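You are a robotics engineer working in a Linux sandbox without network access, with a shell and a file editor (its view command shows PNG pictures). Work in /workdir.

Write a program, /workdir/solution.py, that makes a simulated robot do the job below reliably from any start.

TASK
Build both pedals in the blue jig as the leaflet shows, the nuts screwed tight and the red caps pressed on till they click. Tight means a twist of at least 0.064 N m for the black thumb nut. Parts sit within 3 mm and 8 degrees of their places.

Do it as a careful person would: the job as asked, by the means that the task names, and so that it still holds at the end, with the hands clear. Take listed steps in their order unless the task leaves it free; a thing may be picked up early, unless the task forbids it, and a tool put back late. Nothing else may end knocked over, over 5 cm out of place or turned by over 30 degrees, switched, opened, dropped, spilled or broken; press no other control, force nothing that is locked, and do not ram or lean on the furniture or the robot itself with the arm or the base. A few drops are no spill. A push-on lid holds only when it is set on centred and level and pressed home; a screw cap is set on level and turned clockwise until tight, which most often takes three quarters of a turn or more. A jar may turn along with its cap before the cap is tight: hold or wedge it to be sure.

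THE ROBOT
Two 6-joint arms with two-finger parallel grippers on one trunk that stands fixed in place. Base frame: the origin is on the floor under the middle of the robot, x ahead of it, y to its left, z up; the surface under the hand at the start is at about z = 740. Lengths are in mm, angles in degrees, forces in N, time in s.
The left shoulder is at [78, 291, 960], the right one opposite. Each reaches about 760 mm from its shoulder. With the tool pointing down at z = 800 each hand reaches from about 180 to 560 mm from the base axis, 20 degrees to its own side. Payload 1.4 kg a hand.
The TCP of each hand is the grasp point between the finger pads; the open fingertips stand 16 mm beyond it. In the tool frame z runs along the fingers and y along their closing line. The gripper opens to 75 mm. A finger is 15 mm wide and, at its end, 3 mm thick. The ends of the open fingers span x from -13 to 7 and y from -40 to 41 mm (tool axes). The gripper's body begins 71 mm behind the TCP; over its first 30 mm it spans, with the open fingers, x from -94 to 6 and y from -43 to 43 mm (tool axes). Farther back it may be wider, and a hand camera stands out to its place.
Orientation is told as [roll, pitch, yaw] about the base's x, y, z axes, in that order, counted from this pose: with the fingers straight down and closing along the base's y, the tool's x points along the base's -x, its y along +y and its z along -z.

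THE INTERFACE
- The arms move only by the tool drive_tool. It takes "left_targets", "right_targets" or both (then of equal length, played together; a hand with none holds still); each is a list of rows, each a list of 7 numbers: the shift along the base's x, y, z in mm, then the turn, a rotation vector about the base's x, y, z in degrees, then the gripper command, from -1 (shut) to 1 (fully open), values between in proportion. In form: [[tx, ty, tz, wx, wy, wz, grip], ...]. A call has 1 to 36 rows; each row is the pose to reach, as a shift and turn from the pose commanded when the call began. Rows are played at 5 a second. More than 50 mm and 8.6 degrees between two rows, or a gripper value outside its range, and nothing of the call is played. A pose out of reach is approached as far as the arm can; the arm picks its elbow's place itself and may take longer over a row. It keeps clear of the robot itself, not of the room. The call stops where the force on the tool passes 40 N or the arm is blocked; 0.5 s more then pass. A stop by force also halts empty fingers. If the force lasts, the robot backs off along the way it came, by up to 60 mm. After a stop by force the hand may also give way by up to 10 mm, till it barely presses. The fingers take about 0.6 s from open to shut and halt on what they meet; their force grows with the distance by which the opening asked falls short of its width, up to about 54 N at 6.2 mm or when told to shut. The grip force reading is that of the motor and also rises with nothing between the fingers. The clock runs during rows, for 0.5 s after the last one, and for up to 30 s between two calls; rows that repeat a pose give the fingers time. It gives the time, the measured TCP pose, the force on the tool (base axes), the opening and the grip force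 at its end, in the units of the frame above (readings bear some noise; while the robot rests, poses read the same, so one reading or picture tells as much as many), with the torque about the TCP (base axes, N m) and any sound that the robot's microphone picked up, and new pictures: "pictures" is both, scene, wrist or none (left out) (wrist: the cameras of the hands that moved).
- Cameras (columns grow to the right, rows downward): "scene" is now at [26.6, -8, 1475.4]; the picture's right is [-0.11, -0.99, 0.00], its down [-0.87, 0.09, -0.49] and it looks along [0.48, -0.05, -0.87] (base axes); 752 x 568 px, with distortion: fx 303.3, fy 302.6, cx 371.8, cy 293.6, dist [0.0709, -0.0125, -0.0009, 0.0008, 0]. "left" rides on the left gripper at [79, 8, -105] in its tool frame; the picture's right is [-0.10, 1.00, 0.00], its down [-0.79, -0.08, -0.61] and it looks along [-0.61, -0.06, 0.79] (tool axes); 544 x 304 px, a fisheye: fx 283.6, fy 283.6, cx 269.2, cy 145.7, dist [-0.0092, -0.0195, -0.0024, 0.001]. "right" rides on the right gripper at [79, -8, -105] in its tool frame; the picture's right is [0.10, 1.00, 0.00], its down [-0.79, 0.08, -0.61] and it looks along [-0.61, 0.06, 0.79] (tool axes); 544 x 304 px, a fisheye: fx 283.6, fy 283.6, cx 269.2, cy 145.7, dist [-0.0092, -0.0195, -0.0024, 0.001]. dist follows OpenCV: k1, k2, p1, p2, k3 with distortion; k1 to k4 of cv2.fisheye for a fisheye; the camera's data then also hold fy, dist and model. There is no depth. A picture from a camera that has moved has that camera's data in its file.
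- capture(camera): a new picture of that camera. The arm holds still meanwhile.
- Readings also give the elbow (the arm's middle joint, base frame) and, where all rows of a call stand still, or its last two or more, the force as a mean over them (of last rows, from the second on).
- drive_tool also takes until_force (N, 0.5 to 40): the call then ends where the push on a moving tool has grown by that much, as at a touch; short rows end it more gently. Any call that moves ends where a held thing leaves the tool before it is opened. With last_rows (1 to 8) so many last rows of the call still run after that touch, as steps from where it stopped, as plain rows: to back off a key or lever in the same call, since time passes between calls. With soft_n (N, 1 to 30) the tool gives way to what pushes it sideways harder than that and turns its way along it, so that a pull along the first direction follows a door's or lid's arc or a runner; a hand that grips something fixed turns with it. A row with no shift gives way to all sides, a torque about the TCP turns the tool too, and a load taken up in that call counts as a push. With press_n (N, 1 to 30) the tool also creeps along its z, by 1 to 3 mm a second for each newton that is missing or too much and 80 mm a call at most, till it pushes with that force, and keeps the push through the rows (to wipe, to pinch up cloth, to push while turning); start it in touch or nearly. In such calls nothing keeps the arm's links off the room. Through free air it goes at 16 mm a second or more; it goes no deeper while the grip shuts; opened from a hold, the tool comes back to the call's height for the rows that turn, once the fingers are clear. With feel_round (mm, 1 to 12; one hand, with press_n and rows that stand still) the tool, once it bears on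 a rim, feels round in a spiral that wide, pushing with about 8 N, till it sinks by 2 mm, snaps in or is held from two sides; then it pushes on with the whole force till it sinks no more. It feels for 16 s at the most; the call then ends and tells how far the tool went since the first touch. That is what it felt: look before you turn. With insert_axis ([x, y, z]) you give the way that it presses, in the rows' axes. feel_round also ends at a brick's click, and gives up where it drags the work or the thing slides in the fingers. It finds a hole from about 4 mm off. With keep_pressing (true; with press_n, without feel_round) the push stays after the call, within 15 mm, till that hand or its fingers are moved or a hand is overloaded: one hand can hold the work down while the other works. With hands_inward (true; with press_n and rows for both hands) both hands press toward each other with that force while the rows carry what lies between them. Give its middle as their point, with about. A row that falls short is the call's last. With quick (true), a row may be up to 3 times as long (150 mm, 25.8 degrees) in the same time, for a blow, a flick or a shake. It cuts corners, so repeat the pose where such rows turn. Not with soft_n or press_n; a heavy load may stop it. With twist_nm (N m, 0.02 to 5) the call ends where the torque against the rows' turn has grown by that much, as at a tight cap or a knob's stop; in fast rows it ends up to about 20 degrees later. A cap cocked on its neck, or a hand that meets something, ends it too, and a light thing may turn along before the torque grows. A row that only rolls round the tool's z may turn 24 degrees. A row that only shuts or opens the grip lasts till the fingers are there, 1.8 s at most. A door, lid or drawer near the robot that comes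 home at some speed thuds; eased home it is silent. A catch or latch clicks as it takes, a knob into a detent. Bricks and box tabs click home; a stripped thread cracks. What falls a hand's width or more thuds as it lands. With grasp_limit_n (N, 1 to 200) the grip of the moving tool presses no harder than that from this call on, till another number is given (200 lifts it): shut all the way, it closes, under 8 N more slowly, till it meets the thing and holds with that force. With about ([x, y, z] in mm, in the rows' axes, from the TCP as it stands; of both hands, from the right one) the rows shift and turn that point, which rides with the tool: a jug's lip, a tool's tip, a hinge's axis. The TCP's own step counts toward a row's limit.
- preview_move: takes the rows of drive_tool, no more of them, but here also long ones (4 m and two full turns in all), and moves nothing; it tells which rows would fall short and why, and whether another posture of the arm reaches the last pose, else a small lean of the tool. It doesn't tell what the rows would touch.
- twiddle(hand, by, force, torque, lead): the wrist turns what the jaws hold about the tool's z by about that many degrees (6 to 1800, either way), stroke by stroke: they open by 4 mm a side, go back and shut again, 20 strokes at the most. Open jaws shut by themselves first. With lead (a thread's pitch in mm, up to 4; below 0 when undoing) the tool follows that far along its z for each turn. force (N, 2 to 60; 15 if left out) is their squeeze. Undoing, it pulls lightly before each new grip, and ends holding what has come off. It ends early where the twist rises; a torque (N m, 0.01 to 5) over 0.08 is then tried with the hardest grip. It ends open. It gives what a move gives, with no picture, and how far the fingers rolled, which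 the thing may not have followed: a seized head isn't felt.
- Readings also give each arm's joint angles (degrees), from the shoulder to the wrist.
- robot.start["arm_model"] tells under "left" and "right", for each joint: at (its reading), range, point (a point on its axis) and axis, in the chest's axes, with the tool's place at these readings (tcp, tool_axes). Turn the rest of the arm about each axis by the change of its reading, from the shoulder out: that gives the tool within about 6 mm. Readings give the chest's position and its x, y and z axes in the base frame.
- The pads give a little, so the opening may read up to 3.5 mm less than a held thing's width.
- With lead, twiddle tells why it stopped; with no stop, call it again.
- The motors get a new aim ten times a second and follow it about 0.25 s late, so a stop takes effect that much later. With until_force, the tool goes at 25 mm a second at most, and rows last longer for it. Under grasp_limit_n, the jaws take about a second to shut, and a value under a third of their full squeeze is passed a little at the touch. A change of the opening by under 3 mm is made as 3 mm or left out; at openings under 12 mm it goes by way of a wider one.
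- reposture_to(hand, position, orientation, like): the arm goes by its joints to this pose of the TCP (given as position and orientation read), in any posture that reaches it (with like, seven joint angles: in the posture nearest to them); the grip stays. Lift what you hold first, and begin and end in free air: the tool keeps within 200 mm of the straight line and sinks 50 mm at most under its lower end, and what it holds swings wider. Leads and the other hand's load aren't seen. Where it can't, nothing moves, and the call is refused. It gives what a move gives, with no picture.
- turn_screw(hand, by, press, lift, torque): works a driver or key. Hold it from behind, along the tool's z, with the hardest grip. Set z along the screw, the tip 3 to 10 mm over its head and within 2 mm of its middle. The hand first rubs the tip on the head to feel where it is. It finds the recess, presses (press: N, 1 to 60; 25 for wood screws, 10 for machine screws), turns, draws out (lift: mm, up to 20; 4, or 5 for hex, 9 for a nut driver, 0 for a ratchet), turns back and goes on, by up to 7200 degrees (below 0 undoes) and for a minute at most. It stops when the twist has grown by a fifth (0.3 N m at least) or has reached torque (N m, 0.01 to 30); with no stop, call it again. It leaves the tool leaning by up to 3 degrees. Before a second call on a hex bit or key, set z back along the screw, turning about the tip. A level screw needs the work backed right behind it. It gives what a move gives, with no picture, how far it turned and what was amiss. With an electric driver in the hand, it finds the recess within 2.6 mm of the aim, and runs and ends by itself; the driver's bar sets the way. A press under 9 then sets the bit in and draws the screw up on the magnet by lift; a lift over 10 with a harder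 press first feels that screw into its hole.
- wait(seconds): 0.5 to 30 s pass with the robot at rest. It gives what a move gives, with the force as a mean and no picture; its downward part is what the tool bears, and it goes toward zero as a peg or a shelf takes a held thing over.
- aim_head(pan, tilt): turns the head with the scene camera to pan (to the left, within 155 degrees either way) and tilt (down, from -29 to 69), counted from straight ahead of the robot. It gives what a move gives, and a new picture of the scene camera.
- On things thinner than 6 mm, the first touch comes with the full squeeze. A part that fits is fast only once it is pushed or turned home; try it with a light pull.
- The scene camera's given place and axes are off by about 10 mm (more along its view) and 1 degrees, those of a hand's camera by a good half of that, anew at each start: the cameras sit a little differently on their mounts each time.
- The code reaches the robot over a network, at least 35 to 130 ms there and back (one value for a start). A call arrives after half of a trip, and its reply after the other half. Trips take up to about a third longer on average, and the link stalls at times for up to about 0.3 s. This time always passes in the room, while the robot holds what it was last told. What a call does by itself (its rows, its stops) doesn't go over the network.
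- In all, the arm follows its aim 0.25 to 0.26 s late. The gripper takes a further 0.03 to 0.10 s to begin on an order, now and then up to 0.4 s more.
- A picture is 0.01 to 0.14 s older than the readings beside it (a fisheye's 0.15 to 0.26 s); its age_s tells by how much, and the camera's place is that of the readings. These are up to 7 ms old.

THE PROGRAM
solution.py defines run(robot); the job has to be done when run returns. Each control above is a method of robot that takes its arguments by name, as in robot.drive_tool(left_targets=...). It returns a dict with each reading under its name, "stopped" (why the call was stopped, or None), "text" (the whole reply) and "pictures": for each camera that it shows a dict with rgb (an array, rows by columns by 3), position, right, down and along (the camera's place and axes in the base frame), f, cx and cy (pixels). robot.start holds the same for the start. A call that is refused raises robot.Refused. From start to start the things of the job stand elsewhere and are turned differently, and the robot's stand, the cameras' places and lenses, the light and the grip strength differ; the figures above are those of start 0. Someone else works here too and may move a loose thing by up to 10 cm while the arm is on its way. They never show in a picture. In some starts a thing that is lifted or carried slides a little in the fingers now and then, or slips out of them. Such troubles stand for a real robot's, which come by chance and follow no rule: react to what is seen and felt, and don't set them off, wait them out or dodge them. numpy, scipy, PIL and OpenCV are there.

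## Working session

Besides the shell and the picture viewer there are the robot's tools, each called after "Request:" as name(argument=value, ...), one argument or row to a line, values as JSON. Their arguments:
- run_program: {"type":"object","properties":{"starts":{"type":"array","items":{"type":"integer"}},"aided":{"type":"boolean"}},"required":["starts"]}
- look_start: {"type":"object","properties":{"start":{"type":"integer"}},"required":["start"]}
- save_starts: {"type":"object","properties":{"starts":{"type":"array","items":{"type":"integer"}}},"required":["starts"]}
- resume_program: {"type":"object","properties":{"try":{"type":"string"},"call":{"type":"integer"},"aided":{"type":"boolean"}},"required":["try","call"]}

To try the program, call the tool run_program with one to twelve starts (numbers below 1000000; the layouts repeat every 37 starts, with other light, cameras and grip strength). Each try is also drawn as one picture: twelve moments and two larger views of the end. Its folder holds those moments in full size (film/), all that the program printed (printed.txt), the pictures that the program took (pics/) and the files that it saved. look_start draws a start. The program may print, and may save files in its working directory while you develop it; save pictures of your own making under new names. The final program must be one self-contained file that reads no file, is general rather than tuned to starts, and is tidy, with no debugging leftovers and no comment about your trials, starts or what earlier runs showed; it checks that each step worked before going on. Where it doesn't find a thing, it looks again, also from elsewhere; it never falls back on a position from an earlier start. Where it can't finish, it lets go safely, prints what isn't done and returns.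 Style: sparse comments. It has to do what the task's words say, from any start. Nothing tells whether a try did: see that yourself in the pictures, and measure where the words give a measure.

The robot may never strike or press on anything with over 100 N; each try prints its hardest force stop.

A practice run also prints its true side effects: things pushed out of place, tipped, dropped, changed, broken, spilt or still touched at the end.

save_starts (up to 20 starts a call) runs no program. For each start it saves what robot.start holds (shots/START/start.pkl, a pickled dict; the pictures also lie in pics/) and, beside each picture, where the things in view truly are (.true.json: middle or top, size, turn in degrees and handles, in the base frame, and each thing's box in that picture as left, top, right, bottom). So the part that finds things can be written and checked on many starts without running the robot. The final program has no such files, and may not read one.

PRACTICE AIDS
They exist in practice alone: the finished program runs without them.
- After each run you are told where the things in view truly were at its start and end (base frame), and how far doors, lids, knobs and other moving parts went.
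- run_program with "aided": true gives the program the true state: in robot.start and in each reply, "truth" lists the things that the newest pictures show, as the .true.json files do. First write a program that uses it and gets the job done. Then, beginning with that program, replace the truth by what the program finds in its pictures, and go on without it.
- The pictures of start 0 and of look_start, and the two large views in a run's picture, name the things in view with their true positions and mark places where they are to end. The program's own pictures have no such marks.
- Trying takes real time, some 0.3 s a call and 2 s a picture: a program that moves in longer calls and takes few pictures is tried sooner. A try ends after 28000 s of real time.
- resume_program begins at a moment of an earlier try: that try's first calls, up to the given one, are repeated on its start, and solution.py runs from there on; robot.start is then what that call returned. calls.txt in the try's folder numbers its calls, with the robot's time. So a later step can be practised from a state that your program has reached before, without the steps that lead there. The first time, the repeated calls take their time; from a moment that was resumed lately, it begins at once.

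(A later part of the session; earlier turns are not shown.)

```bash
cd /workdir && cat src/c_vision.py
```

```text
class Thing:
    """A rigid set of solids. With a hand, its pose is told in that hand's tool frame, else in the board's."""

    def __init__(self, kind, solids, pose=None, cov=None):
        self.kind, self.solids = kind, solids
        self.pose = pose or Pose()
        self.rest, self.cov = self.pose, cov
        self.hand = None
        self.trusted, self.shade = True, 1.0
        self.found, self.shown, self.imprint = 0.0, 0, None
        self.skin = np.vstack([solid.skin(3 if solid.radius < 100 else 12) for solid in solids])

    def put(self, pose, cov, hand=None):
        """Pictures may then move the thing from this pose as far as `cov` allows."""
        self.pose = self.rest = pose
        self.cov, self.hand = cov, hand


class Part(Thing):
    """A part of a pedal. While it is not trusted, its pose only tells where it was last."""

    def __init__(self, kind, place=None):
        super().__init__(kind, SHAPES[kind], None if place is None else Pose(place), spread((0.3, 0.3, 0.2), 0.6))
        self.trusted = self.traced = place is not None
        self.rise = 16 if kind in RINGS else 24  # lifted by this much, it is free
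        self.seat, self.misses, self.pushes, self.tried, self.shunned = None, 0, 0, [], []
        self.waiting = self.stuck = self.snapped = self.threaded = self.done = False


class View:
    """A picture with its lens. The camera sits at `mount` on a carrier (tool or head) that stands at `pose`."""

    def __init__(self, picture, pose, mount=None, cov=None, hand=None):
        self.rgb = picture['rgb']
        self.f = np.array([picture['f'], picture.get('fy', picture['f'])])
        self.c = np.array([picture['cx'], picture['cy']])
        self.dist = np.array(picture.get('dist', np.zeros(5)), float)
        self.fisheye = picture.get('model') == 'fisheye'
        self.pose, self.mount, self.cov, self.hand = pose, mount or Pose(), cov, hand
        self.image = self.rgb.astype(np.float32)
        self.light = (self.image / 255) ** GAMMA
        self.size = np.array(self.rgb.shape[1::-1])
        self.cast = np.zeros(3)
        self.riders = []
        self.slopes = {}

    @property
    def camera(self):
        return self.pose @ self.mount

    def pixels(self, q):
        d = self.dist
        if self.fisheye:
            r = np.hypot(q[..., 0], q[..., 1]) + 1e-9
            t = np.arctan2(r, q[..., 2])
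            s = np.minimum(t * t, 2.0)
            t = t * (1 + s * (d[0] + s * (d[1] + s * (d[2] + s * d[3]))))
            return q[..., :2] * (t / r)[..., None] * self.f + self.c
        m = q[..., :2] / np.maximum(q[..., 2:], 1e-3)
        return self.bend(m) * self.f + self.c

    def bend(self, m):
        k1, k2, p1, p2, k3 = self.dist
        x, y = m[..., 0], m[..., 1]
        s = np.minimum(x * x + y * y, 3.0)
        k = 1 + s * (k1 + s * (k2 + s * k3))
        return np.stack([x * k + 2 * p1 * x * y + p2 * (s + 2 * x * x),
                         y * k + 2 * p2 * x * y + p1 * (s + 2 * y * y)], -1)

    def project(self, points):
        return self.pixels(self.camera.local(np.asarray(points, float)))

    def rays(self, uv):
        m, d = (np.asarray(uv, float) - self.c) / self.f, self.dist
        if self.fisheye:
            t = seen = np.hypot(m[..., 0], m[..., 1]) + 1e-12
            for _ in range(8):
                s = np.minimum(t * t, 2.0)
                t = seen / (1 + s * (d[0] + s * (d[1] + s * (d[2] + s * d[3]))))
            q = np.concatenate([m * (np.sin(t) / seen)[..., None], np.cos(t)[..., None]], -1)
        else:
            flat = m
            for _ in range(8):
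                flat = flat + m - self.bend(flat)
            q = unit(np.concatenate([flat, np.ones_like(flat[..., :1])], -1))
        return q @ self.camera.R.T

    def at_height(self, uv, z):
        eye, rays = self.camera.p, self.rays(uv)
        return eye + rays * ((z - eye[2]) / np.minimum(rays[..., 2], -1e-3))[..., None]

    def inside(self, uv, margin=3):
        ok = ((uv > margin) & (uv < self.size - 1 - margin)).all(-1)
        return ok & (np.linalg.norm((uv - self.c) / self.f, axis=-1) < (0.97 if self.fisheye else 1.6))

    def place(self, thing):
        return self.pose @ thing.pose if thing.hand is not None and thing.hand is self.hand else where(thing)

    def gradients(self, blur):
        if blur not in self.slopes:
            soft = cv2.GaussianBlur(tint(self.image).astype(np.float32), (0, 0), blur)
            self.slopes[blur] = np.concatenate(np.gradient(soft, axis=(1, 0)), -1) * 2.5 * np.hypot(blur, 1)
        return self.slopes[blur]


def where(thing):
    return thing.pose if thing.hand is None else thing.hand.pose @ thing.pose


GAMMA = 2.2
OPPONENT = np.array([[0.3, 0.45, 0.25], [1.3, -1.3, 0], [0.65, 0.65, -1.3]])


def tint(rgb):
    """Brightness and two hues, on a log scale."""
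    return np.log(rgb + 12.0) @ OPPONENT.T


def sample(image, uv):
    uv = np.asarray(uv, np.float32)
    flat = uv.reshape(-1, 2)
    x, y = np.clip(flat, 0, np.array(image.shape[1::-1]) - 1.001).T
    i, j = y.astype(int), x.astype(int)
    a, b = (x - j)[:, None], (y - i)[:, None]
    image = image.reshape(image.shape[0], image.shape[1], -1)
    out = (image[i, j] * (1 - a) + image[i, j + 1] * a) * (1 - b) + (image[i + 1, j] * (1 - a) + image[i + 1, j + 1] * a) * b
    return out.reshape(uv.shape[:-1] + image.shape[2:])


def trace(view, things, rays):
    """Depth, expected colour, stuff and owner of what each ray meets first."""
    eye = view.camera.p
    depth, up = np.full(len(rays), np.inf), np.zeros(len(rays))
    stuff, owner = np.zeros(len(rays), int), np.full(len(rays), -1)
    for n, thing in enumerate(things):
        pose = view.place(thing)
        e = pose.local(eye)
        for solid in thing.solids:
            to = pose.R @ (solid.centre - e)
            far = to @ to - solid.radius ** 2
            i = np.flatnonzero(rays @ to > np.sqrt(far)) if far > 0 else np.arange(len(rays))
            if len(i):
                t, normal, s = solid.cast(e, rays[i] @ pose.R)
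                hit = t < depth[i]
                i = i[hit]
                depth[i], up[i], stuff[i], owner[i] = t[hit], normal[hit] @ pose.R[2], s[hit], n
    light, shade = np.clip(up, 0, 1)[:, None], np.array([thing.shade for thing in things] + [1.0])[owner, None]
    return depth, (COLOURS[stuff, 0] * light + COLOURS[stuff, 1] * (1 - light)) * shade, stuff, owner


class Edges:
    """The edges that a view should show: where, which way, and the colours expected on their two sides."""

    FIELDS = 'owner solid index step local points uv normal first second sure'.split()

    def __init__(self, view, things, only=None, spacing=4.0, faint=0.2):
        camera, parts = view.camera, []
        for n, thing in enumerate(things):
            if not thing.trusted if only is None else thing not in only:
                continue
            pose = view.place(thing)
            eye = pose.local(camera.p)
            ahead = camera.axis @ pose.R
            for k, solid in enumerate(thing.solids):
                to = solid.centre - eye
                if solid.seen and to @ ahead > 0.35 * np.linalg.norm(to) - 1.4 * solid.radius:
                    reach = max(np.linalg.norm(to), 0.9 * solid.radius)
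                    step = 1.5 ** np.round(np.log(spacing * reach / view.f[0]) / np.log(1.5))
                    step *= 2 if solid.radius > 100 else 1
                    local, tangents, ok = solid.outline(eye, step)
                    i = np.flatnonzero(ok)
                    parts.append((0 * i + n, 0 * i + k, i, 0 * i + step, local[i], pose @ local[i], tangents[i] @ pose.R.T))
        parts = parts or [(np.zeros(0, int),) * 4 + (np.zeros((0, 3)),) * 3]
        self.owner, self.solid, self.index, self.step, self.local, self.points, tangents = map(np.concatenate, zip(*parts))
        self.uv = view.project(self.points)
        along = view.project(self.points + 0.1 * tangents) - self.uv
        self.normal = unit(along)[:, ::-1] * (1, -1)
        reach = np.linalg.norm(self.points - camera.p, axis=1)
        self.keep(view.inside(self.uv) & (np.linalg.norm(along, axis=1) * reach > 0.015 * view.f[0]))
        reach = np.linalg.norm(self.points - camera.p, axis=1)
        offsets = np.array([-1.6, -0.25, 0.25, 1.6])[:, None, None]
        rays = view.rays(self.uv + offsets * self.normal).reshape(-1, 3)
        depth, colour, stuff, owner = (a.reshape((4, -1) + a.shape[1:]) for a in trace(view, things, rays))
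        colour = tint(colour)
        self.first, self.second = colour[0], colour[3]
        self.sure = ~np.isin(stuff[[0, 3]].T, (OTHER, MIRROR))
        slack = 1.0 + reach / view.f[0]
        visible = (depth[1:3].max(0) > reach - slack) & (depth[1:3].min(0) > reach - 4 * slack)
        visible &= (owner[1] == self.owner) | (owner[2] == self.owner)
        contrast = np.linalg.norm(colour[2] - colour[1], axis=1)
        clean = np.linalg.norm(colour[0] - colour[1], axis=1) + np.linalg.norm(colour[3] - colour[2], axis=1) < 0.6 * contrast
        self.keep(visible & clean & ((contrast > faint) | ~self.sure.all(1)) & self.sure.any(1))

    def keep(self, mask):
        for name in self.FIELDS:
            if hasattr(self, name):
                setattr(self, name, getattr(self, name)[mask])

    def find(self, view, reach):
        """Looks across each edge; gives how far off it shows (px) and how well it matches (0 to 1)."""
        s = np.arange(-reach - 2.5, reach + 2.6, 0.5)
        line = self.uv[:, None] + s[:, None] * self.normal[:, None]
        aside = self.normal[:, None, ::-1] * (0.9, -0.9)
        rgb = (sample(view.image, line) + sample(view.image, line + aside) + sample(view.image, line - aside)) / 3
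        colour = tint(rgb) - view.cast
        before, after = colour[:, :-8], colour[:, 8:]
        light = sum(sample(view.light, line + k * aside) for k in (-1, 0, 1)) / 3
        jump = after - before
        size = np.linalg.norm(jump, axis=2)
        expected = np.where(self.sure[:, 1:, None], self.second[:, None], after) - np.where(self.sure[:, :1, None], self.first[:, None], before)
        score = np.maximum(0, (unit(jump) * unit(expected)).sum(2)) ** 2 * size / (size + 0.3 * np.linalg.norm(expected, axis=2) + 0.06)
        for seen, wanted, sure in ((before, self.first, self.sure[:, :1]), (after, self.second, self.sure[:, 1:])):
            miss = (((seen - wanted[:, None]) / (0.9, 0.4, 0.4)) ** 2).sum(2) / (1 + 0.25 * (expected ** 2).sum(2))
            score = score * np.where(sure, 1 / (1 + 0.5 * miss), 0.8)
        way = (light[:, 8:] - light[:, :-8]) / (light[:, 8:] + light[:, :-8] + 0.004)
        whole = ((light[:, 8:] - light[:, :-8]) * way).sum(2)
        rise = light[:, 3:] - light[:, :-3]
        rise = (rise[:, 1:] + rise[:, :-1]) / 2
        left, middle, right = ((rise[:, k:k + size.shape[1]] * way).sum(2) for k in (1, 2, 3))
        peak = (middle >= left) & (middle > right) & (middle > 0.25 * whole)
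        s = s[4:-4]
        best = (score * peak * np.exp(-0.5 * (s / (0.9 * reach)) ** 2)).argmax(1)
        i = np.arange(len(best)), best
        fine = 0.25 * (left[i] - right[i]) / np.minimum(left[i] - 2 * middle[i] + right[i], -1e-6)
        return s[best] + np.clip(fine, -0.25, 0.25), (score * peak)[i]


class Pattern:
    """The pixels inside a thing's outline, set against how it should look. Each counts like a faint point of an edge."""

    def __init__(self, view, things, thing, blur):
        outline = view.project(view.place(thing) @ thing.skin)
        corner = np.floor(outline.min(0)) - 1
        size = np.clip(np.ceil(outline.max(0)) + 2 - corner, 4, 70).astype(int)
        uv = corner + np.stack(np.meshgrid(*map(np.arange, size)), -1)
        fine = uv + 0.25 * np.array([(1, 1), (1, -1), (-1, 1), (-1, -1)])[:, None, None]
        depth, colour, _, owner = trace(view, things, view.rays(fine.reshape(-1, 2)))
        own = owner == things.index(thing)
        layers = np.c_[own, np.where(own, depth, 0), own[:, None] * colour ** GAMMA].reshape(4, *size[::-1], 5).mean(0)
        layers = cv2.GaussianBlur(layers, (0, 0), 0.8)
        inner, layers = (layers[..., 0] > 0.85) & view.inside(uv), layers / (layers[..., :1] + 1e-6)
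        pair = np.concatenate([tint(layers[..., 2:] ** (1 / GAMMA))[..., :2], tint(sample(view.image, uv))[..., :2]], -1)
        if blur:
            cover = cv2.GaussianBlur(1.0 * inner, (0, 0), blur) + 1e-6
            pair = cv2.GaussianBlur(pair * inner[..., None], (0, 0), blur) / cover[..., None]
        slope = np.stack(np.gradient(pair[..., 0], axis=(1, 0)), -1)[inner]
        wanted, seen = np.split(pair[inner] - pair[inner].sum(0) / max(inner.sum(), 1), 2, axis=1)
        self.uv, self.normal, self.owner = uv[inner], unit(slope), np.full(len(slope), things.index(thing))
        self.points = view.camera.p + view.rays(self.uv) * layers[inner, 1:2]
        alike = (unit(wanted.T) * unit(seen.T)).sum(1) * min(1, len(seen) / 150)
        self.likeness = float(alike @ (0.25, 0.75))
        self.both = alike #DEV
        gain = np.clip(np.linalg.norm(seen[:, 0]) / (np.linalg.norm(wanted[:, 0]) + 1e-6), 0.5, 2)
        slope = np.linalg.norm(slope, axis=1) + 1e-6
        self.miss, self.weight = (wanted - seen / gain)[:, 0] / slope, 2 * slope ** 2 * max(alike[0], 0)


def image_motion(view, edges, things, free):
    """How each edge point moves in the picture (2 x n) for small motions of the free views and things."""
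    camera = view.camera
    q = camera.local(edges.points)
    slope = np.stack([view.pixels(q + 0.01 * d) - edges.uv for d in np.eye(3)], -1) * 100 @ camera.R.T
    J = np.zeros((len(q), 2, 6 * len(free)))
    riding = np.array([t.hand is not None and t.hand is view.hand for t in things])[edges.owner]
    for k, item in enumerate(free):
        if item is view:
            i, sign, origin, axes = ~riding, -1, view.pose.p, np.eye(3)
        elif item in things:
            i, sign, origin = edges.owner == things.index(item), 1, view.place(item).p
            axes = view.place(item).R @ item.pose.R.T
        else:
            continue
        arm = (edges.points[i] - origin)[:, None]
        J[i, :, 6 * k:6 * k + 6] = sign * np.concatenate([slope[i] @ axes, np.cross(arm, slope[i]) @ axes], -1)
    return J


def search(view, things, item, only=None, bright=False, count=700):
    """Coarse placing of a view or a thing within its uncertainty, by trying many poses on a blurred picture."""
    edges = Edges(view, things, only, spacing=6, faint=0.35)
    if len(edges.uv) < 12:
        return
    rng = np.random.default_rng(1)
    edges.keep(rng.permutation(len(edges.uv))[:350])
    J = image_motion(view, edges, things, [item])
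    known = edges.sure.all(1) | bright
    jump = edges.second - edges.first
    wanted = (edges.normal[:, :, None] * (unit(jump) / np.clip(0.6 * np.linalg.norm(jump, axis=1), 0.3, 0.8)[:, None])[:, None])
    wanted = (wanted.reshape(-1, 6) * known[:, None]).astype(np.float32)
    information = np.linalg.inv(item.cov)
    mean, cov = np.zeros(6), item.cov
    size = np.sqrt(np.einsum('nia,ab,nib->n', J, cov, J).mean())
    for blur in [b for b in (8, 8, 5, 5, 3, 3, 2, 1.5) if b < max(size, 2.1)]:
        tries = mean + rng.standard_normal((count, 6)) @ np.linalg.cholesky(cov).T
        uv = np.clip(edges.uv + (tries @ J.reshape(-1, 6).T).reshape(count, -1, 2) + 0.5, 0, view.size - 1).astype(int)
        match = np.einsum('tnc,nc->tn', view.gradients(blur)[uv[..., 1], uv[..., 0]], wanted)
        score = np.clip(match, -0.3, 1).sum(1) / max(known.sum(), 20) - 0.002 * np.einsum('ta,ab,tb->t', tries, information, tries)
        elite = tries[np.argsort(-score)[:count // 20]]
        mean, cov = elite.mean(0), 1.3 * np.cov(elite.T) + 0.03 * cov
    item.pose = item.pose.moved(mean)


def fit(views, things, free, only=None, reaches=(6, 3, 2), start=None, noise=0.55):
    """Moves the free views and things till their edges lie on the pictures'. Gives each thing's share of edges found."""
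    start = start or [item.pose for item in free]
    prior = np.zeros((6 * len(free),) * 2)
    for k, item in enumerate(free):
        prior[6 * k:6 * k + 6, 6 * k:6 * k + 6] = np.linalg.inv(item.cov)
    for reach in reaches:
        rows, misses, weights, owners = [], [], [], []
        for view in views:
            scene = things + view.riders
            edges = Edges(view, scene, only)
            miss, weight = edges.find(view, reach)
            rows.append(np.einsum('ni,nia->na', edges.normal, image_motion(view, edges, scene, free)))
            misses.append(miss)
            weights.append(np.clip((weight - 0.08) / 0.35, 0, 1))
            owners += [scene[n] for n in edges.owner]
            view.edges, view.miss, view.weight = edges, miss, weights[-1]
        count, likeness = len(owners), {}
        for view, thing in itertools.product(views, [item for item in free if item in things and item.kind in PATTERNED]):
            scene = things + view.riders
            pattern = Pattern(view, scene, thing, max(reach - 3, 0) / 2.5)
            rows.append(np.einsum('ni,nia->na', pattern.normal, image_motion(view, pattern, scene, free)))
            misses.append(pattern.miss)
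            weights.append(pattern.weight)
            likeness.setdefault(thing, []).append(pattern.likeness)
            thing.both = pattern.both #DEV
        J, miss, weight = np.vstack(rows), np.concatenate(misses), np.concatenate(weights)
        offset = np.concatenate([item.pose.minus(first) for item, first in zip(free, start)] + [np.zeros(0)])
        x = np.zeros(len(offset))
        for scale in np.geomspace(reach, max(0.6, reach / 4), 6):
            w = weight / (1 + ((miss - J @ x) / scale) ** 2) ** 2 / noise ** 2
            information = prior + (J.T * w) @ J
            x = np.linalg.solve(information, J.T @ (w * miss) - prior @ offset)
        for k, item in enumerate(free):
            item.pose = item.pose.moved(x[6 * k:6 * k + 6])
    cov = np.linalg.inv(information)
    for k, item in enumerate(free):
        item.fitted = cov[6 * k:6 * k + 6, 6 * k:6 * k + 6]
    found = (np.minimum(1, 2 * weight) * (np.abs(miss - J @ x) < 1.0))[:count]
    tally = {}
    for thing, f in zip(owners, found):
        tally.setdefault(thing, []).append(f)
    for thing in things + [r for view in views for r in view.riders]:
        thing.shown = len(tally.get(thing, ()))
        share = float(np.mean(tally.get(thing, 0.0)))
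        thing.found = share + (1 - share) * max(0, max(likeness.get(thing, [0])) - 0.25)
        thing.dbg = share, max(likeness.get(thing, [0])) #DEV
    return float(found.mean()) if len(found) else 0.0


class Imprint:
    """The colours that a view shows on a thing's surface."""

    def __init__(self, view, things, thing):
        outline = np.clip(view.project(view.place(thing) @ thing.skin), 0, view.size)
        uv = np.stack(np.meshgrid(*np.linspace(outline.min(0), outline.max(0), 40).T), -1).reshape(-1, 2)
        rays = view.rays(uv)
        depth, _, _, owner = trace(view, things + view.riders, rays)
        own = (owner == things.index(thing)) & view.inside(uv)
        self.points = view.place(thing).local(view.camera.p + rays[own] * depth[own, None])
        self.colours = tint(sample(view.image, uv[own]))

    def change(self, view, thing):
        """How much they differ in a later view, if the thing is where it is thought to be."""
        uv = view.project(view.place(thing) @ self.points)
        miss = (tint(sample(view.image, uv)) - self.colours)[view.inside(uv)]
        return float(np.minimum(np.linalg.norm(miss - np.median(miss, 0), axis=1), 1).mean()) if len(miss) else 1.0


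def balance(view, things):
    """Finds the picture's colour cast from the wood of the board."""
    uv = np.stack(np.meshgrid(*(np.arange(8, n, 14.0) for n in view.size)), -1).reshape(-1, 2)
    _, colour, stuff, _ = trace(view, things + view.riders, view.rays(uv))
    wood = (stuff == WOOD) & view.inside(uv)
    if wood.sum() > 25:
        view.cast = np.median(tint(sample(view.image, uv[wood])) - tint(colour[wood]), 0)
    return wood.sum() > 25
```

```bash
cd /workdir && cat src/d_arm.py src/f_cell.py
```

```text
DOWN = np.diag([-1.0, 1.0, -1.0])
FULL_GAP = 75.0
SPARE = 4.5  # room between an open finger and the part


class Trouble(Exception):
    """A step did not work."""
    def __init__(self, text): super().__init__(text); say('  raised:', text) #DEV


def attitude(heading, tilt):
    """Tool axes for fingers that point down, tilted toward the heading; the camera trails behind."""
    return turn(Z, heading) @ turn(Y, -tilt) @ DOWN


def spin(axis, angles, v):
    c, s = np.cos(angles)[:, None], np.sin(angles)[:, None]
    return v * c + np.cross(axis, v) * s + (v @ axis)[..., None] * axis * (1 - c)


def sweep(axis, a, b):
    return np.arctan2(np.cross(a, b) @ axis, (a * b).sum(-1) - (a @ axis) * (b @ axis))


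def camera_pose(picture):
    return Pose(picture['position'], square(np.array([picture['right'], picture['down'], picture['along']]).T))


class Arm:
    """Kinematics in the base frame; joint angles are in radians."""

    def __init__(self, model, chest):
        moving = [k for k, (low, high) in enumerate(model['range']) if high > low]
        self.at, self.range = np.radians(model['at'])[moving], np.radians(model['range'])[moving]
        self.points, self.axes = chest @ np.array(model['point'])[moving], unit(np.array(model['axis'])[moving]) @ chest.R.T
        self.tool = chest @ Pose(model['tcp'], square(np.array(model['tool_axes']).T))
        self.wrist = self.points[5] + self.axes[5] * ((self.points[4] - self.points[5]) @ self.axes[5])

    def forward(self, q):
        link, points, axes = Pose(), [], []
        for point, axis, change in zip(self.points, self.axes, q - self.at):
            points.append(link @ point)
            axes.append(link.R @ axis)
            link = link @ Pose().turned(rot(axis * change), point)
        return link @ self.tool, np.array(points), np.array(axes)

    def inverse(self, p, R):
        """Joint angles for many poses at once, and for each joint the degrees left to its limit."""
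        a, P = self.axes, self.points
        G = R @ self.tool.R.T
        wrist = p + G @ (self.wrist - self.tool.p) - P[0]
        d0 = sweep(a[0], self.wrist - P[0], wrist)
        roll, side = spin(a[0], -d0, G @ a[5]), spin(a[0], -d0, G @ a[4])
        u, v = a[1] @ a[5], a[1] @ np.cross(a[4], a[5])
        d4 = np.arcsin(np.clip(roll @ a[1] * np.sign(v) / np.hypot(u, v), -1, 1)) - np.arctan(u / v)
        pitch = sweep(a[1], spin(a[4], d4, a[5]), roll)
        d5 = sweep(a[5], a[4], spin(a[4], -d4, spin(a[1], -pitch, side)))
        span = P[0] + spin(a[0], -d0, wrist) - spin(a[1], pitch, self.wrist - P[3]) - P[1]
        upper, fore = P[2] - P[1], P[3] - P[2]
        lengths = np.linalg.norm(upper) * np.linalg.norm(fore)
        bend = np.arccos(np.clip(((span * span).sum(1) - upper @ upper - fore @ fore) / (2 * lengths), -1, 1))
        bent = sweep(a[1], upper, fore)
        d2 = np.sign(bent) * bend - bent
        d1 = sweep(a[1], upper + spin(a[1], d2, fore), span)
        q = wrap(self.at + np.c_[d0, d1, d2, pitch - d1 - d2, d4, d5] - self.range.mean(1), 2 * np.pi) + self.range.mean(1)
        room = np.degrees(np.minimum(q - self.range[:, 0], self.range[:, 1] - q))
        room[:, 2] = np.minimum(room[:, 2], np.degrees(bend) - 16)
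        room[:, 0] = np.minimum(room[:, 0], (np.hypot(wrist[:, 0], wrist[:, 1]) - 90) / 3)
        return q, room

    def joints(self, pose):
        return self.inverse(pose.p[None], pose.R[None])[0][0]


class Hand:
    """One arm. A Kalman filter, fed by pictures, tells how the true pose differs from the one that the motors read."""

    SPREADS = np.r_[np.radians([1.2, 1.2, 1.2, 2, 2, 2, 0, 0.08, 0.12, 0.5, 0.5, 0, 0, 0, 0, 0.3, 0.3, 0, 0.08]),
                    10, 10, 6, np.radians([0.5, 0.5, 1.3, 0.12, 0.12, 0.2, 0.35, 0.3, 0.25])]
    BACKLASH = np.radians(0.15)
    STIFFNESS = np.array([450, 420, 250, 45, 45, 45]) * 1000.0  # N mm per radian

    def __init__(self, cell, side):
        self.cell, self.robot, self.side = cell, cell.robot, side
        start = self.robot.start
        self.arm = Arm(start['arm_model'][side], Pose(start['chest position'], square(np.array(start['chest axes']).T)))
        self.x, self.P = np.zeros(len(self.SPREADS)), np.diag(self.SPREADS ** 2)
        self.x[18] = self.BACKLASH
        self.q, self.slack, self.parked = None, 0.0, False
        self.load, self.width = None, 0.0
        self.hear(start)
        self.sent, self.opening = self.read, FULL_GAP
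        self.lens = self.mount = self.read.inv() @ camera_pose(start['pictures'][side])
        self.shapes = {}

    def hear(self, reply):
        roll, pitch, yaw = reply[self.side + '_orientation']
        self.gap, self.force = reply[self.side + '_finger_gap'], np.array(reply[self.side + '_contact_force'])
        self.cell.clicked |= any(sound in str(reply.get('heard')) for sound in ('snap', 'click'))
        self.note(Pose(reply[self.side + '_position'], turn(Z, yaw) @ turn(Y, pitch) @ turn(X, roll) @ DOWN))

    def note(self, read):
        q = self.arm.joints(read)
        if self.q is not None:
            self.slack = float(np.clip(self.slack + (q - self.q)[0] / max(self.x[18], self.BACKLASH / 3), -1, 1))
            keep = np.ones(len(self.x))
            keep[-6:] = 0.9 * np.exp(-np.abs(q - self.q) / np.radians(12))
            self.x, self.P = self.x * keep, self.P * np.outer(keep, keep) + np.diag((1 - keep ** 2) * self.SPREADS ** 2)
        self.read, self.q = read, q

    def effects(self, q, slack):
        """How joint offsets, sag, backlash, the board's place and free play each move the tool."""
        tool, points, axes = self.arm.forward(q)
        J = np.vstack([np.cross(axes, tool.p - points).T, axes.T])
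        masses = [((points[1] + points[2]) / 2, 12, 2), ((points[2] + points[3]) / 2, 10, 3), (points[3], 4, 3),
                  (points[5], 4, 5), ((points[5] + tool.p) / 2, 6, 6)]
        torque = sum(weight / 1000 * (np.cross(at - points, -Z) * axes).sum(1) * (np.arange(6) < carriers)
                     for at, weight, carriers in masses)
        return np.hstack([J, J * (torque - (0, 9, 4.5, 0.3, 0, 0)), J * np.tanh(torque / 0.1), -J[:, :1] * slack,
                          lever(tool.p - self.cell.base.p), J])

    @property
    def pose(self):
        return self.cell.base.inv() @ self.read.moved(self.effects(self.q, self.slack) @ self.x)

    @property
    def frame(self):
        """The board's pose as this arm finds it."""
        return self.cell.base.moved(-self.x[19:25])

    @property
    def lag(self):
        return (self.read.p - self.sent.p) @ self.cell.base.R

    def doubt(self):
        H = both(self.cell.base.R.T) @ self.effects(self.q, self.slack)
        return H, H @ self.P @ H.T + spread(0.25, 0.08)

    def learn(self, pose, cov):
        H, S = self.doubt()
        K = self.P @ H.T @ np.linalg.inv(S)
        self.x = self.x + K @ pose.minus(self.pose)
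        self.P = self.P - K @ (S - cov) @ K.T
        self.P = (self.P + self.P.T) / 2

    def aims(self, poses, loose):
        """The readings at which the hand truly has these poses; if loose, the base motor stands in the middle of its play."""
        slack, error, aims = self.slack, self.effects(self.q, self.slack) @ self.x, []
        link = self.q[0] - slack * self.x[18]
        for pose in poses:
            true = self.cell.base @ pose
            for k in range(3):
                q = self.arm.joints(true.moved(-error))
                if k == 1:
                    change = q[0] - slack * self.x[18] - link
                    link += change
                    slack = 0.0 if loose else np.sign(change) if abs(change) > np.radians(0.03) else 0.6 * slack
                error = self.effects(q, slack) @ self.x
            aims.append(true.moved(-error))
        return aims

    def pressing(self, pose, force):
        """The pose to ask for so that the soft arm, held up at this pose, presses straight down with that force."""
        tool, points, axes = self.arm.forward(self.arm.joints(self.cell.base @ pose))
        J = both(self.cell.base.R.T) @ np.vstack([np.cross(axes, tool.p - points).T, axes.T])
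        return pose.moved(-force * J @ (J[2] / self.STIFFNESS))

    def eased(self, poses):
        """Rows from the first pose through the others, set closer near each halt so that the soft arm does not swing."""
        q = self.arm.inverse(np.array([pose.p for pose in poses]), np.array([pose.R for pose in poses]))[0]
        steps = np.degrees(np.abs(np.diff(q[:, :3], axis=0)).max(1))
        way = np.r_[0, steps.cumsum()]
        halts, shares, rows = way[np.r_[True, steps[1:] < 1e-6, True]], np.linspace(0, 1, 21), []
        for a, b, done, step in zip(poses, poses[1:], way, steps):
            left = np.abs(done + step * (shares[1:, None] - 0.025) - halts).min(1)
            time = np.r_[0, np.maximum(1, step / (0.6 + 1.8 * np.sqrt(left))).cumsum() / 20]
            rows += [a.moved(b.minus(a) * share) for share in np.interp(np.linspace(0, time[-1], round(time[-1]) + 1)[1:], time, shares)]
        return rows

    def drive(self, poses, gap=None, pace=25.0, trim=0.0, dwell=1, loose=False, **options):
        """Goes through these true poses, `pace` mm a row. `trim` is the share of the arm's lag that is made up for."""
        self.opening = self.opening if gap is None else gap
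        self.parked = False
        origin = self.sent.moved(trim * self.read.minus(self.sent))
        rows, last = [], origin
        for aim in self.aims(poses, loose) or [origin]:
            step = aim.minus(last)
            count = int(max(np.linalg.norm(step[:3]) / pace, np.degrees(np.linalg.norm(step[3:])) / 8.4)) + 1
            rows += [last.moved(step * (k + 1) / count) for k in range(count)]
            last = aim
        rows += [last] * dwell
        grip = float(np.clip(2 * self.opening / FULL_GAP - 1, -1, 1))
        while rows:
            count = next(n for n in range(min(len(rows), 36), 0, -1) if len(self.eased([origin, *rows[:n]])) <= 36)
            steps = [row.minus(origin) for row in self.eased([origin, *rows[:count]])]
            targets = [[*map(float, np.r_[step[:3], np.degrees(step[3:])]), grip] for step in steps]
            reply = self.robot.drive_tool(**{self.side + '_targets': targets}, **options)
            self.hear(reply)
            origin, rows = rows[count - 1], rows[count:]
            self.sent = self.read if reply['stopped'] else origin
            if reply['stopped']:
                say('  STOP', reply['stopped'][:150]) #DEV
                break
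        if self.load is not None:
            self.check_hold(reply)
        return reply

    def check_hold(self, reply):
        if reply['stopped']:
            self.hear(self.robot.wait(seconds=1))
        if self.gap < 0.65 * self.width:
            part = self.release()
            part.trusted = False
            raise Trouble('the %s slipped out of the fingers' % part.kind)

    def release(self):
        part, self.load = self.load, None
        part.solids = SHAPES[part.kind]
        part.put(where(part), spread(1.5, 3))
        self.drive([], self.width + 2 * SPARE + 1, dwell=3)
        return part

    def reach(self, p, R, margin=6):
        """For poses in the board's frame: joint angles, and a cost that is endless out of reach."""
        q, room = self.arm.inverse(self.frame @ p, self.frame.R @ R)
        return q, np.where(room.min(1) > margin, np.maximum(0, 1 - room / 28) ** 2 @ (3, 3, 9, 3, 3, 3), np.inf)

    def reaches(self, pose, margin=6):
        return np.isfinite(self.reach(pose.p[None], pose.R[None], margin)[1][0])

    def shape(self, gap):
        gap = round(gap)
        if gap not in self.shapes:
            self.shapes[gap] = Bulk(hand_solids(gap, self.lens))
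        return self.shapes[gap]

    def body(self):
        body = Thing('hand', hand_solids(self.gap, self.lens))
        body.hand, body.trusted = self, False
        return body

    def fingers(self):
        fingers = Thing('fingers', finger_solids(self.gap))
        fingers.hand, fingers.trusted = self, False
        return fingers

    def view(self):
        picture = self.robot.capture(camera=self.side)['pictures'][self.side]
        view = View(picture, self.pose, self.mount, self.doubt()[1], self)
        view.riders = [self.fingers()]
        return view

    def calibrate(self, picture):
        """Finds where the camera truly sits from the outline of the open fingers."""
        view = View(picture, Pose(), self.mount, None, self)
        fingers = self.fingers()
        fingers.cov, fingers.trusted = spread(5, 0.35), True
        backdrop = Thing('backdrop', [box((-3000, 3000), (-3000, 3000), (60, 70), OTHER, False)])
        search(view, [fingers, backdrop], fingers, bright=True)
        found = fit([view], [fingers], [fingers], reaches=(5, 3, 2, 2), start=[Pose()], noise=0.4)
        if found > 0.5:
            self.mount = fingers.pose.inv() @ self.mount
        return found


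class Cell:
    """The workplace as the robot knows it."""

    def __init__(self, robot):
        self.robot, self.mishaps = robot, (Trouble, robot.Refused, ValueError)
        self.base, self.clicked = Pose((350, 0, TABLE_HEIGHT + THICKNESS)), False
        self.hands = [Hand(self, side) for side in ('left', 'right')]
        self.board = Thing('board', board_solids())
        self.bench, self.shelf = Thing('bench', bench_solids()), Thing('shelf', [box((-150, 146), (-480, 480), (800, 841), FINGER, False)])
        shoulders = [Turned([(0, 840), (72, 840), (72, 1100), (0, 1100)], FINGER, hand.arm.points[0]) for hand in self.hands]
        self.trunk = Thing('trunk', [box((-150, 167), (-500, 500), (779, 862), FINGER)] + shoulders)
        self.parts = [Part(kind, place) for kind, place in HOMES] + [Part(kind) for kind in STRAYS for _ in range(2)]
        self.adrift = True
        self.settle(self.base)
        for hand in self.hands:
            hand.calibrate(robot.start['pictures'][hand.side])

    def settle(self, base):
        self.base = base
        self.shelf.pose = self.trunk.pose = base.inv()

    def scene(self):
        return [self.board] + [part for part in self.parts if part.trusted]

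    def obstacles(self, *but):
        """What stands about; a part that is not found yet could be anywhere."""
        hazes = {min(part.skin[:, 2].max() + 10, 90) for part in self.parts if not part.trusted}
        standing = [thing for thing in self.scene() if thing not in but and thing.hand is None]
        return [self.bench, self.trunk] + standing + [Thing('haze', [box(*AREA.T, (0, top), OTHER)]) for top in sorted(hazes)[-1:]]

    def park(self, hand):
        if not hand.parked:
            side = np.sign(hand.arm.points[0, 1])
            place = 270, side * min(390, 480 + side * self.base.p[1]), TABLE_HEIGHT + 260
            self.move(hand, hand.frame.inv() @ Pose(place, attitude(10 * side, 5)), FULL_GAP)
            hand.parked = True

    def travel(self, hand, goal, gap=None):
        self.park(next(other for other in self.hands if other is not hand))
        self.move(hand, goal, gap)

    def move(self, hand, goal, gap=None):
        """Takes a hand through free air to a pose; the fingers go to `gap` on the way."""
        bulk = hand.shape(hand.opening if hand.load is None else max(hand.gap, 0))
        if hand.load is not None:
            bulk, gap = bulk.carrying(hand.load, hand.load.pose), None
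        elif gap is not None:
            bulk = Bulk(bulk.blocks + hand.shape(gap).blocks) if abs(gap - hand.opening) > 1 else bulk
        room = Room(self.obstacles())
        if gap is not None and room.clearance(hand.pose, bulk) < 2:
            self.move(hand, goal)
            reply = hand.drive([goal], gap, dwell=3)
        else:
            reply = hand.drive(free_path(hand, goal, room, bulk), gap, pace=30)
        if not reply['stopped'] and 4.5 < np.linalg.norm(hand.lag) < 40:
            reply = hand.drive([goal], trim=0.7)
        if reply['stopped'] or np.linalg.norm(hand.pose.p - goal.p) > 15:
            raise Trouble('the %s hand did not get through: %s' % (hand.side, reply['stopped']))

    def match(self, hand, free, touching):
        """Takes a picture, and moves the view and the given things till they agree with it."""
        view, scene = hand.view(), self.scene()
        items = [view, *free]
        expected, poses, cov = view.pose, [item.pose for item in items], view.cov
        start, results = [expected] + [thing.rest for thing in free], []

        def quality(reaches):
            share = fit([view], scene, items, reaches=reaches, start=start)
            return self.board.found if self.board.shown > 40 else share + 0.1

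        for widen in (0, 1):
            view.cov, view.widened = cov + widen * spread(8, 1.5) + touching * spread(1, 0.3), widen
            restore(items, poses)
            if np.sqrt(np.trace(view.cov[:3, :3])) > 3.5:
                search(view, scene + view.riders, view, only=[thing for thing in scene if thing.hand is None])
            balance(view, scene)
            view.quality = quality((6, 3, 2))
            results.append((view.quality - 0.1 * widen, [item.pose for item in items]))
            if view.quality > 0.65:
                break
        if widen and results[0][0] > results[1][0]:
            view.cov, view.widened = cov, 0
            restore(items, results[0][1])
            view.quality = quality((2,))
        note('look', hand, view, expected, view.quality, free, poses[1:]) #DEV
        view.good = view.quality > 0.48 and len(view.miss) > 25
        if not view.good:
            restore(items, poses)
        return view

    def look(self, hand, *free, learn=True):
        """Corrects the hand's pose and those of the given things from a picture; after a surprise, from a second one."""
        poses = [thing.pose for thing in free]
        for last in (False, True):
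            view = self.match(hand, free, not learn)
            unseen = [thing for thing in free if thing.done and thing.shown > 60 and thing.found < 0.3]
            restore(unseen, [thing.rest for thing in unseen])
            if last or not learn or view.good and not unseen and np.linalg.norm(view.pose.p - hand.pose.p) < 4:
                break
            restore(free, poses)
            hand.hear(self.robot.wait(seconds=1))
            say('    again') #DEV
        if view.quality < 0.3 and self.board.shown > 150:
            self.adrift = True
            raise Trouble('the board is not where it was')
        if view.good and learn:
            hand.P[19:22, 19:22] += view.widened * 25 * np.eye(3)
            hand.learn(view.pose, view.fitted + spread(0.2, 0.06) / 2)
            for part in self.scene()[1:]:
                if part.shown > 25 and part.hand is None and not part.done:
                    part.misses = part.misses + 1 if part.found < 0.1 else 0
                    if part.misses: say('    missing?', part.kind, f1(part.pose.p), part.shown, '%.2f' % part.found, part.misses) #DEV
        return view


def restore(items, poses):
    for item, pose in zip(items, poses):
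        item.pose = pose
```

```bash
cd /workdir && cat t51.py && cat dev/lib.py && cat dev/hooks.py && ls t5*.py && cat lg.sh && ls runs | tail -12
```

```text
import re,glob,numpy as np,sys
for d in sorted(sum((glob.glob('/workdir/runs/%s_*'%a) for a in sys.argv[1:]),[])):
    kind=None
    for l in open(d+'/log.txt'):
        m=re.match(r'pick ([a-z ]+) \[.*?\] (\S+)',l)
        if m:
            kind=m.group(1); tot=0; out=[d[-12:].replace('_start',':'),m.group(2)[0]+m.group(2).split('(')[-1][:-1]]
        if kind!='reflector': continue
        m=re.search(r'reflector (\d+) \S+ d\[.*?\]\[\S+ (\S+) \S+\]',l) or re.search(r'(S)LID \[.*?\]\[\S+ (\S+) \S+\]',l)
        if m: tot+=float(m.group(2)); out.append(('S' if m.group(1)=='S' else '')+'%.1f'%tot)
        if l.startswith('  shut'): out.append('|')
        m=re.match(r'  edge 52 at (\S+) \[(\S+) (\S+)\]',l)
        if m: out.append('<%.1f %s %s>'%(52-float(m.group(1)),m.group(2),m.group(3)))
        m=re.match(r'  lowered \[(\S+) (\S+) (\S+)\]',l)
        if m: print(*out,'=> %s %s %s'%m.groups()); kind=None
import sys,pickle,glob,json,os,time
for _f in sorted(glob.glob('/workdir/src/[a-y]_*.py')): exec(compile(open(_f).read(),_f,'exec'))
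from PIL import Image
np.set_printoptions(precision=2,suppress=True,linewidth=200)
def say(*a): pass
def note(*a): pass
def stamp(*a): return ''
class Fake:
    class Refused(Exception): pass
    def __init__(s,n): s.start=pickle.load(open(f'/workdir/shots/{n}/start.pkl','rb'))
def draw(v,sc=2,crop=None,dots=True):
    im=cv2.resize(v.rgb,None,fx=sc,fy=sc,interpolation=cv2.INTER_CUBIC)
    if dots:
      for u,n,m,w in zip(v.edges.uv,v.edges.normal,v.miss,v.weight):
        c=(0,255,0) if w>.3 and abs(m)<1 else (255,0,255) if w>.3 else (255,0,0)
        cv2.circle(im,tuple(np.round(((u+.5)*sc-.5)*8).astype(int)),9,c,-1,cv2.LINE_AA,3)
    if v.fisheye: im=im[::-1,::-1]
    if crop: im=im[int(crop[1]*sc):int(crop[3]*sc),int(crop[0]*sc):int(crop[2]*sc)]
    return np.ascontiguousarray(im)
def sheet(ims,cols,f='/workdir/pics/a.png'):
    w=max(i.shape[1] for i in ims);h=max(i.shape[0] for i in ims)
    M=Image.new('RGB',(w*min(cols,len(ims)),h*((len(ims)+cols-1)//cols)))
    for k,i in enumerate(ims): M.paste(Image.fromarray(np.ascontiguousarray(i)),(k%cols*w,k//cols*h))
    M.save(f)
def hd(R): return round(np.degrees(np.arctan2(-R[0,1],R[1,1]))),round(np.degrees(np.arctan2(-R[2,0],-R[2,2])))
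def f1(v): return '['+' '.join('%.1f'%a for a in np.ravel(v))+']'
def f6(e): return f1(e[:3])+f1(np.degrees(e[3:]))
class FH:
    pass
def rundir(n): return sorted(glob.glob('/workdir/runs/%03d_*'%n))[0] if isinstance(n,int) else '/workdir/runs/'+n
def load(run,n):
    """-> view, things (board first), record"""
    r=pickle.load(open(rundir(run)+'/look_%03d.pkl'%n,'rb'))
    f,c,d,fe=r['lens']; h=FH(); h.pose=Pose(*r['pose'])
    rgb=r['rgb'] if 'rgb' in r else cv2.imdecode(r['png'],1)
    v=View(dict(rgb=rgb,f=f[0],fy=f[1],cx=c[0],cy=c[1],dist=d,model='fisheye' if fe else ''),h.pose,Pose(*r['mount']),r['cov'],h)
    fg=Thing('fingers',finger_solids(r['gap'])); fg.hand=h; fg.trusted=False; v.riders=[fg]
    T=[Thing('board',board_solids())]
    for k,p,R,inh,tr,free,cov,p0,R0 in r['parts']:
        t=Thing(k,SHAPES[k],Pose(p,R),cov); t.hand=h if inh else None; t.trusted=tr; t.free=free; t.before=Pose(p0,R0) if free else None; T.append(t)
    T[0].free=False
    return v,T,r
def zoom(v,pt,half=45,sc=5,dots=True):
    u=v.project(pt); x,y=(v.size-1-u) if v.fisheye else u
    x=np.clip(x,half,v.size[0]-half); y=np.clip(y,half,v.size[1]-half)
    return draw(v,sc,(int(x-half),int(y-half),int(x+half),int(y+half)),dots)
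def replies(run):
    out=[]
    with open(rundir(run)+'/replies.pkl','rb') as f:
        while 1:
            try: out.append(pickle.load(f))
            except EOFError: return out
def origin(n):
    lb=[t['centre'] for c in ('scene','left','right') for t in json.load(open(f'/workdir/shots/{n%37}/pics/000_{c}.true.json'))['things'] if t['name']=='large pedal bearing']
    O=np.mean(np.unique(lb,axis=0),0); O[2]=752; return O
def true_bodies(n):
    th={tuple(t['centre']):t for c in ('scene','left','right') for t in json.load(open(f'/workdir/shots/{n%37}/pics/000_{c}.true.json'))['things'] if t['name']=='pedal body'}
    return [(np.array(k)-origin(n),t['yaw'],t['tilt']) for k,t in th.items()]
def state(run,n):
    import io
    class R: n=0; time=0; Refused=Fake.Refused
    r=R()
    class U(pickle.Unpickler):
        def persistent_load(s,p): return r if p[0]=='robot' else Fake.Refused if p[0]=='refused' else globals()[p[1]] if p[0]=='class' else SHAPES[p[1]]
    return U(open(rundir(run)+'/state_%03d.pkl'%n,'rb')).load()[2]
def render(v,T,pt,half=30,sc=8):
    u=v.project(pt); x,y=(v.size-1-u) if v.fisheye else u
    x=int(np.clip(x,half,v.size[0]-half)-half); y=int(np.clip(y,half,v.size[1]-half)-half)
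    g=np.stack(np.meshgrid(x+(np.arange(2*half*sc)+.5)/sc-.5,y+(np.arange(2*half*sc)+.5)/sc-.5),-1)
    if v.fisheye: g=v.size-1-g
    c=trace(v,T+v.riders,v.rays(g.reshape(-1,2)))[1]
    return np.clip(c,0,255).astype(np.uint8).reshape(2*half*sc,2*half*sc,3)
import pickle, time as _time
LOG=[]; _T0=_time.time()
def f1(v): return '['+' '.join('%.1f'%a for a in np.ravel(v))+']'
def f6(e): return f1(e[:3])+f1(np.degrees(e[3:]))
def say(*a):
    with open('log.txt','a') as f: print(*a,file=f)
def note(tag,hand,view,expected,found,free,poses):
    n=len(LOG); cell=hand.cell
    rec=dict(n=n,side=hand.side,png=cv2.imencode('.png',view.rgb)[1],lens=(view.f,view.c,view.dist,view.fisheye),pose=(view.pose.p,view.pose.R),expected=(expected.p,expected.R),mount=(view.mount.p,view.mount.R),cov=view.cov,gap=hand.gap,
        read=(hand.read.p,hand.read.R),q=hand.q,slack=hand.slack,base=(cell.base.p,cell.base.R),found=found,call=cell.robot.n,
        parts=[(t.kind,t.pose.p,t.pose.R,t.hand is not None,t.trusted,t in free,t.cov,poses[free.index(t)].p if t in free else None,poses[free.index(t)].R if t in free else None) for t in cell.parts if t.trusted],
        stats=[(t.kind,t.done,t.shown,t.found) for t in cell.parts if t.trusted])
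    LOG.append(n); pickle.dump(rec,open('look_%03d.pkl'%n,'wb'))
    say('  #%d c%d %s %d %.2f e%s'%(n,cell.robot.n,hand.side[0],len(view.miss),found,f6(view.pose.minus(expected))),*['| %s %d %.2f d%s'%(t.kind,t.shown,t.found,f6(t.pose.minus(p))) for t,p in zip(free,poses)])
class Counted:
    def __init__(s,robot,n=0,start=None): s._r=robot; s.time=0; s.n=n; s.start=start or robot.start; s.Refused=robot.Refused; s.spent={}
    def __getattr__(s,name):
        f=getattr(s._r,name)
        def call(**k):
            t0=_time.time(); s.n+=1; s.last=f(**k); s.time=s.last.get('time',s.time); s.spent[name]=s.spent.get(name,0)+_time.time()-t0
            with open('replies.pkl','ab') as o: pickle.dump((s.n,name,k,{a:b for a,b in s.last.items() if a not in('pictures',)}),o)
            for l in s.last.get('text','').split('\n'):
                if any(w in l for w in('heard','out of reach','leant','left the')): say('  TEXT c%d'%s.n,l[:200])
            return s.last
        return call
import io as _io, sys as _sys
class _P(pickle.Pickler):
    def persistent_id(s,o):
        if isinstance(o,Counted): return ('robot',)
        if isinstance(o,type) and o.__name__=='Refused': return ('refused',)
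        if isinstance(o,type) and globals().get(o.__name__) is o: return ('class',o.__name__)
        if isinstance(o,list):
            for k,v in SHAPES.items():
                if o is v: return ('shape',k)
    def reducer_override(s,o):
        if isinstance(o,(Block,Turned)): o.outlines={}
        if isinstance(o,Hand): o.shapes={}
        return NotImplemented
def stamp(c): return '(c%d t%.0f r%.0f)'%(c.robot.n,c.robot.time,_time.time()-_T0)
def checkpoint(c,extra=None):
    n=c.robot.n
    with open('state_%03d.pkl'%n,'wb') as f: _P(f).dump((n,len(LOG),c,extra))
    say('== checkpoint',stamp(c),{k:round(v) for k,v in c.robot.spent.items()})
def resume(robot):
    import base64,zlib
    r=Counted(robot)
    class U(pickle.Unpickler):
        def persistent_load(s,p): return r if p[0]=='robot' else robot.Refused if p[0]=='refused' else globals()[p[1]] if p[0]=='class' else SHAPES[p[1]]
    r.n,k,c,extra=U(_io.BytesIO(zlib.decompress(base64.b64decode(STATE)))).load()
    LOG.extend(range(k)); r.last=robot.start
    c.board=Thing('board',board_solids())
    return c
def hd(R): return '(%d,%d)'%(round(np.degrees(np.arctan2(-R[0,1],R[1,1]))),round(np.degrees(np.arctan2(-R[2,0],-R[2,2]))))
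def show(l): return '%s%s%s g%s d%.0f to%s'%(l.hand.side[0],hd((l.source@l.grip.pose).R),hd((l.target@l.grip.pose).R),f1(l.grip.point[1:]),l.drop,f1(l.target.p[:2]))
def st(hand,r=None): return 'gap %.1f F%s lag%s'%(hand.gap,f1(hand.force),f1(hand.lag))
t5.py
t50.py
t51.py
t52.py
t53.py
t54.py
#!/bin/bash
# lg.sh run_start [from-call to-call] : compact log
f=/workdir/runs/$1/log.txt
if [ -z "$2" ]; then grep -v -E '^  #|^    miss |checkpoint|^pick|^  shut|^later|^  STOP|  raised|  hunt|missing\?' $f | sed -E 's/ gap [0-9.]+ F/ F/; s/ to\[[-0-9. ]*\]//; s/ r[0-9]+\)/)/' | cut -c1-150
else awk -v a=$2 -v b=$3 '{ if (match($0,/[ (]c[0-9]+ /)) c=substr($0,RSTART+2,RLENGTH-3)+0; if (c>=a && c<=b) print }' $f | cut -c1-185; fi
027_start133
027_start136
027_start144
028_start114
029_start151
029_start153
029_start157
029_start165
029_start172
029_start178
029_start179
029_start183
```

```bash
cd /workdir && cat t53.py t55.py 2>/dev/null | head -80; sed -n '/^def grips_for/,/^class Router/p' src/e_plan.py
```

```text
exec(open('/workdir/t38.py').read().split("if __name__")[0])
run='029_start179'
v,T,r=load(run,220); t=[t for t in T if t.hand is not None][0]; p0=t.before
for n in (220,221,222):
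    v,T,r=load(run,n); t=[t for t in T if t.hand is not None][0]; t.solids=SHADED['reflector']; balance(v,T)
    t.pose=p0
    e=Edges(v,T+v.riders,only=[t]); m,w=e.find(v,4)
    J=np.einsum('ni,nia->na',e.normal,image_motion(v,e,T+v.riders,[t]))@lever(-(p0.R@(Z*53)))
    print(n)
    for grp,name in ((e.local[:,2]<.01,'foot'),(e.local[:,2]>59.6,'top'),((e.local[:,1]>0)&(e.local[:,2]>.1)&(e.local[:,2]<59.6),'y+'),((e.local[:,1]<0)&(e.local[:,2]>.1)&(e.local[:,2]<59.6),'y-')):
        i=np.flatnonzero(grp); i=i[::max(1,len(i)//9)]
        print(' ',name,grp.sum(),' '.join('(%.0f,%.0f %.1f/%.1f J%.2f)'%(e.local[k,0],e.local[k,2],m[k],w[k],np.radians(J[k,4])) for k in i))
def grips_for(kind):
    upright, around = range(-55, 56, 5), range(-140, 141, 5)
    slanted = [t for t in around if 30 < abs(t) < 95]  # for a long part that lies flat
    if kind in RINGS:
        return [ring_grip(kind, t, 3, 0) for t in upright] + [ring_grip(kind, t, -1.3, 3, np.clip(t / 3, -4, 4)) for t in upright]
    if kind == 'spindle':
        grips = [Grip(Z * z, attitude(a, t), width, 5, cost) for a in range(0, 60, 10) for t in upright
                 for z, width, cost in ((60, 8.9, 0), (98, 6.9, 0.7))]
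        return grips + [Grip(Z * z, attitude(a, t), width, 11.5, 4 + abs(z - 55) / 15, -2 * np.sign(t)) for a in range(0, 60, 10)
                        for t in slanted for z, width in ((40, 9.7), (60, 8.9), (82, 7.6))]
    if kind == 'reflector':
        grips = [Grip(Z * 53, attitude(a, t), width, 8, cost) for t in upright for a, width, cost in ((0, 6.6, 0), (90, 13.7, 0.5))]
        return grips + [Grip(Z * 51 - turn(Z, a) @ X * 3.3 * np.sign(t), attitude(a, t), width, depth, 3) for t in slanted
                        for a, width, depth in ((0, 6.6, 8), (90, 13.7, 12 if abs(t) < 70 else 10))]
    if kind == 'cap':
        grips = [Grip(Z * z, attitude(0, t), 26, depth, cost + extra) for t in around
                 for z, cost in ((15, 0), (7, 2), (20, 2)) for depth, extra in ((5, 0), (9, 0.7), (12, 2.5))]
        return grips + [Grip(Z * 13.5, turn(X, a) @ attitude(0, t), 27, depth, cost) for a in (90, -90) for t in (0, 5, 10)
                        for depth, cost in ((6, 2), (13, 3.5), (18, 6))]
    grips = [Grip(Z * 71, attitude(a, t), 25.8, depth, cost) for a in range(0, 180, 15) for t in around
             for depth, cost in ((7, 0), (10, 0.7), (12.5, 3))]
    wings = Room([Thing(kind, SHAPES[kind][1:])], 0)
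    for grip in grips:
        grip.cost += 0.8 * max(0, 3.5 - min(wings.clearance(grip.pose, fingers_at(gap)) for gap in (grip.width, grip.opening)))
    grips += [Grip(Z * z, attitude(a, t), 20.2, depth, 0.3 + abs(a) / 20 + cost) for z in (24, 30, 36, 41, 46) for a in (-30, -15, 0, 15, 30)
              for t in around if abs(t) > 35 for depth, cost in ((8, 0), (11.5, 2))]
    for y in (-36.6, 36.6):
        grips += [Grip((0, y, 56), attitude(90, t), 19.3, 6, 1.5) for t in around]
        grips += [Grip((0, y, z), attitude(0, t), 13, 6, 2.5) for z in (24, 29, 41, 46) for t in around if abs(t) > 35]
        grips += [Grip((0, y, 34.9), turn(X, a) @ attitude(0, t), 61.8, 7, 2) for a in (90, -90) for t in range(0, 360, 10)]
    return grips


@functools.lru_cache(None)
def grips_of(kind):
    own = Room([Thing(kind, SHAPES[kind])], 0)
    return [grip for grip in grips_for(kind) if own.clearance(grip.pose, fingers_at(grip.opening)) > 1.5]


class Stop:
    """A place where a part is taken or left: it moves upright over `rise`, and is let go at one of the heights in `drops`.
    The last carry may only begin at a stop that is ready. A stop without a rise is the hand that holds the part."""

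    def __init__(self, pose, rise, drops=(0.0,), cost=0.0, ready=True, room=None, drop_cost=0.04):
        self.pose, self.rise, self.drops, self.cost, self.ready, self.room = pose, rise, drops, cost, ready, room
        self.drop_cost = drop_cost


class Leg:
    """One carry: which hand, which grip, the part's pose at both ends, and the open hand's way in and out."""

    def __init__(self, router, start, end, cost):
        _, self.hand, self.grip, self.source = router.parts(*start)
        self.stop, _, _, self.target = router.parts(*end)
        self.approach, (self.drop, self.retreat) = router.checked[start][1], router.checked[end]
        self.cost = cost


def awkwardness(R):
    """A hand sees best, and sags least, when it points down with a slight tilt."""
    tilt = np.degrees(np.arctan2(-R[:, 2, 0], -R[:, 2, 2])) - 12
    return (tilt / np.where(tilt > 0, 24, 40)) ** 2 + 12 * R[:, 2, 1] ** 2


class Router:
```

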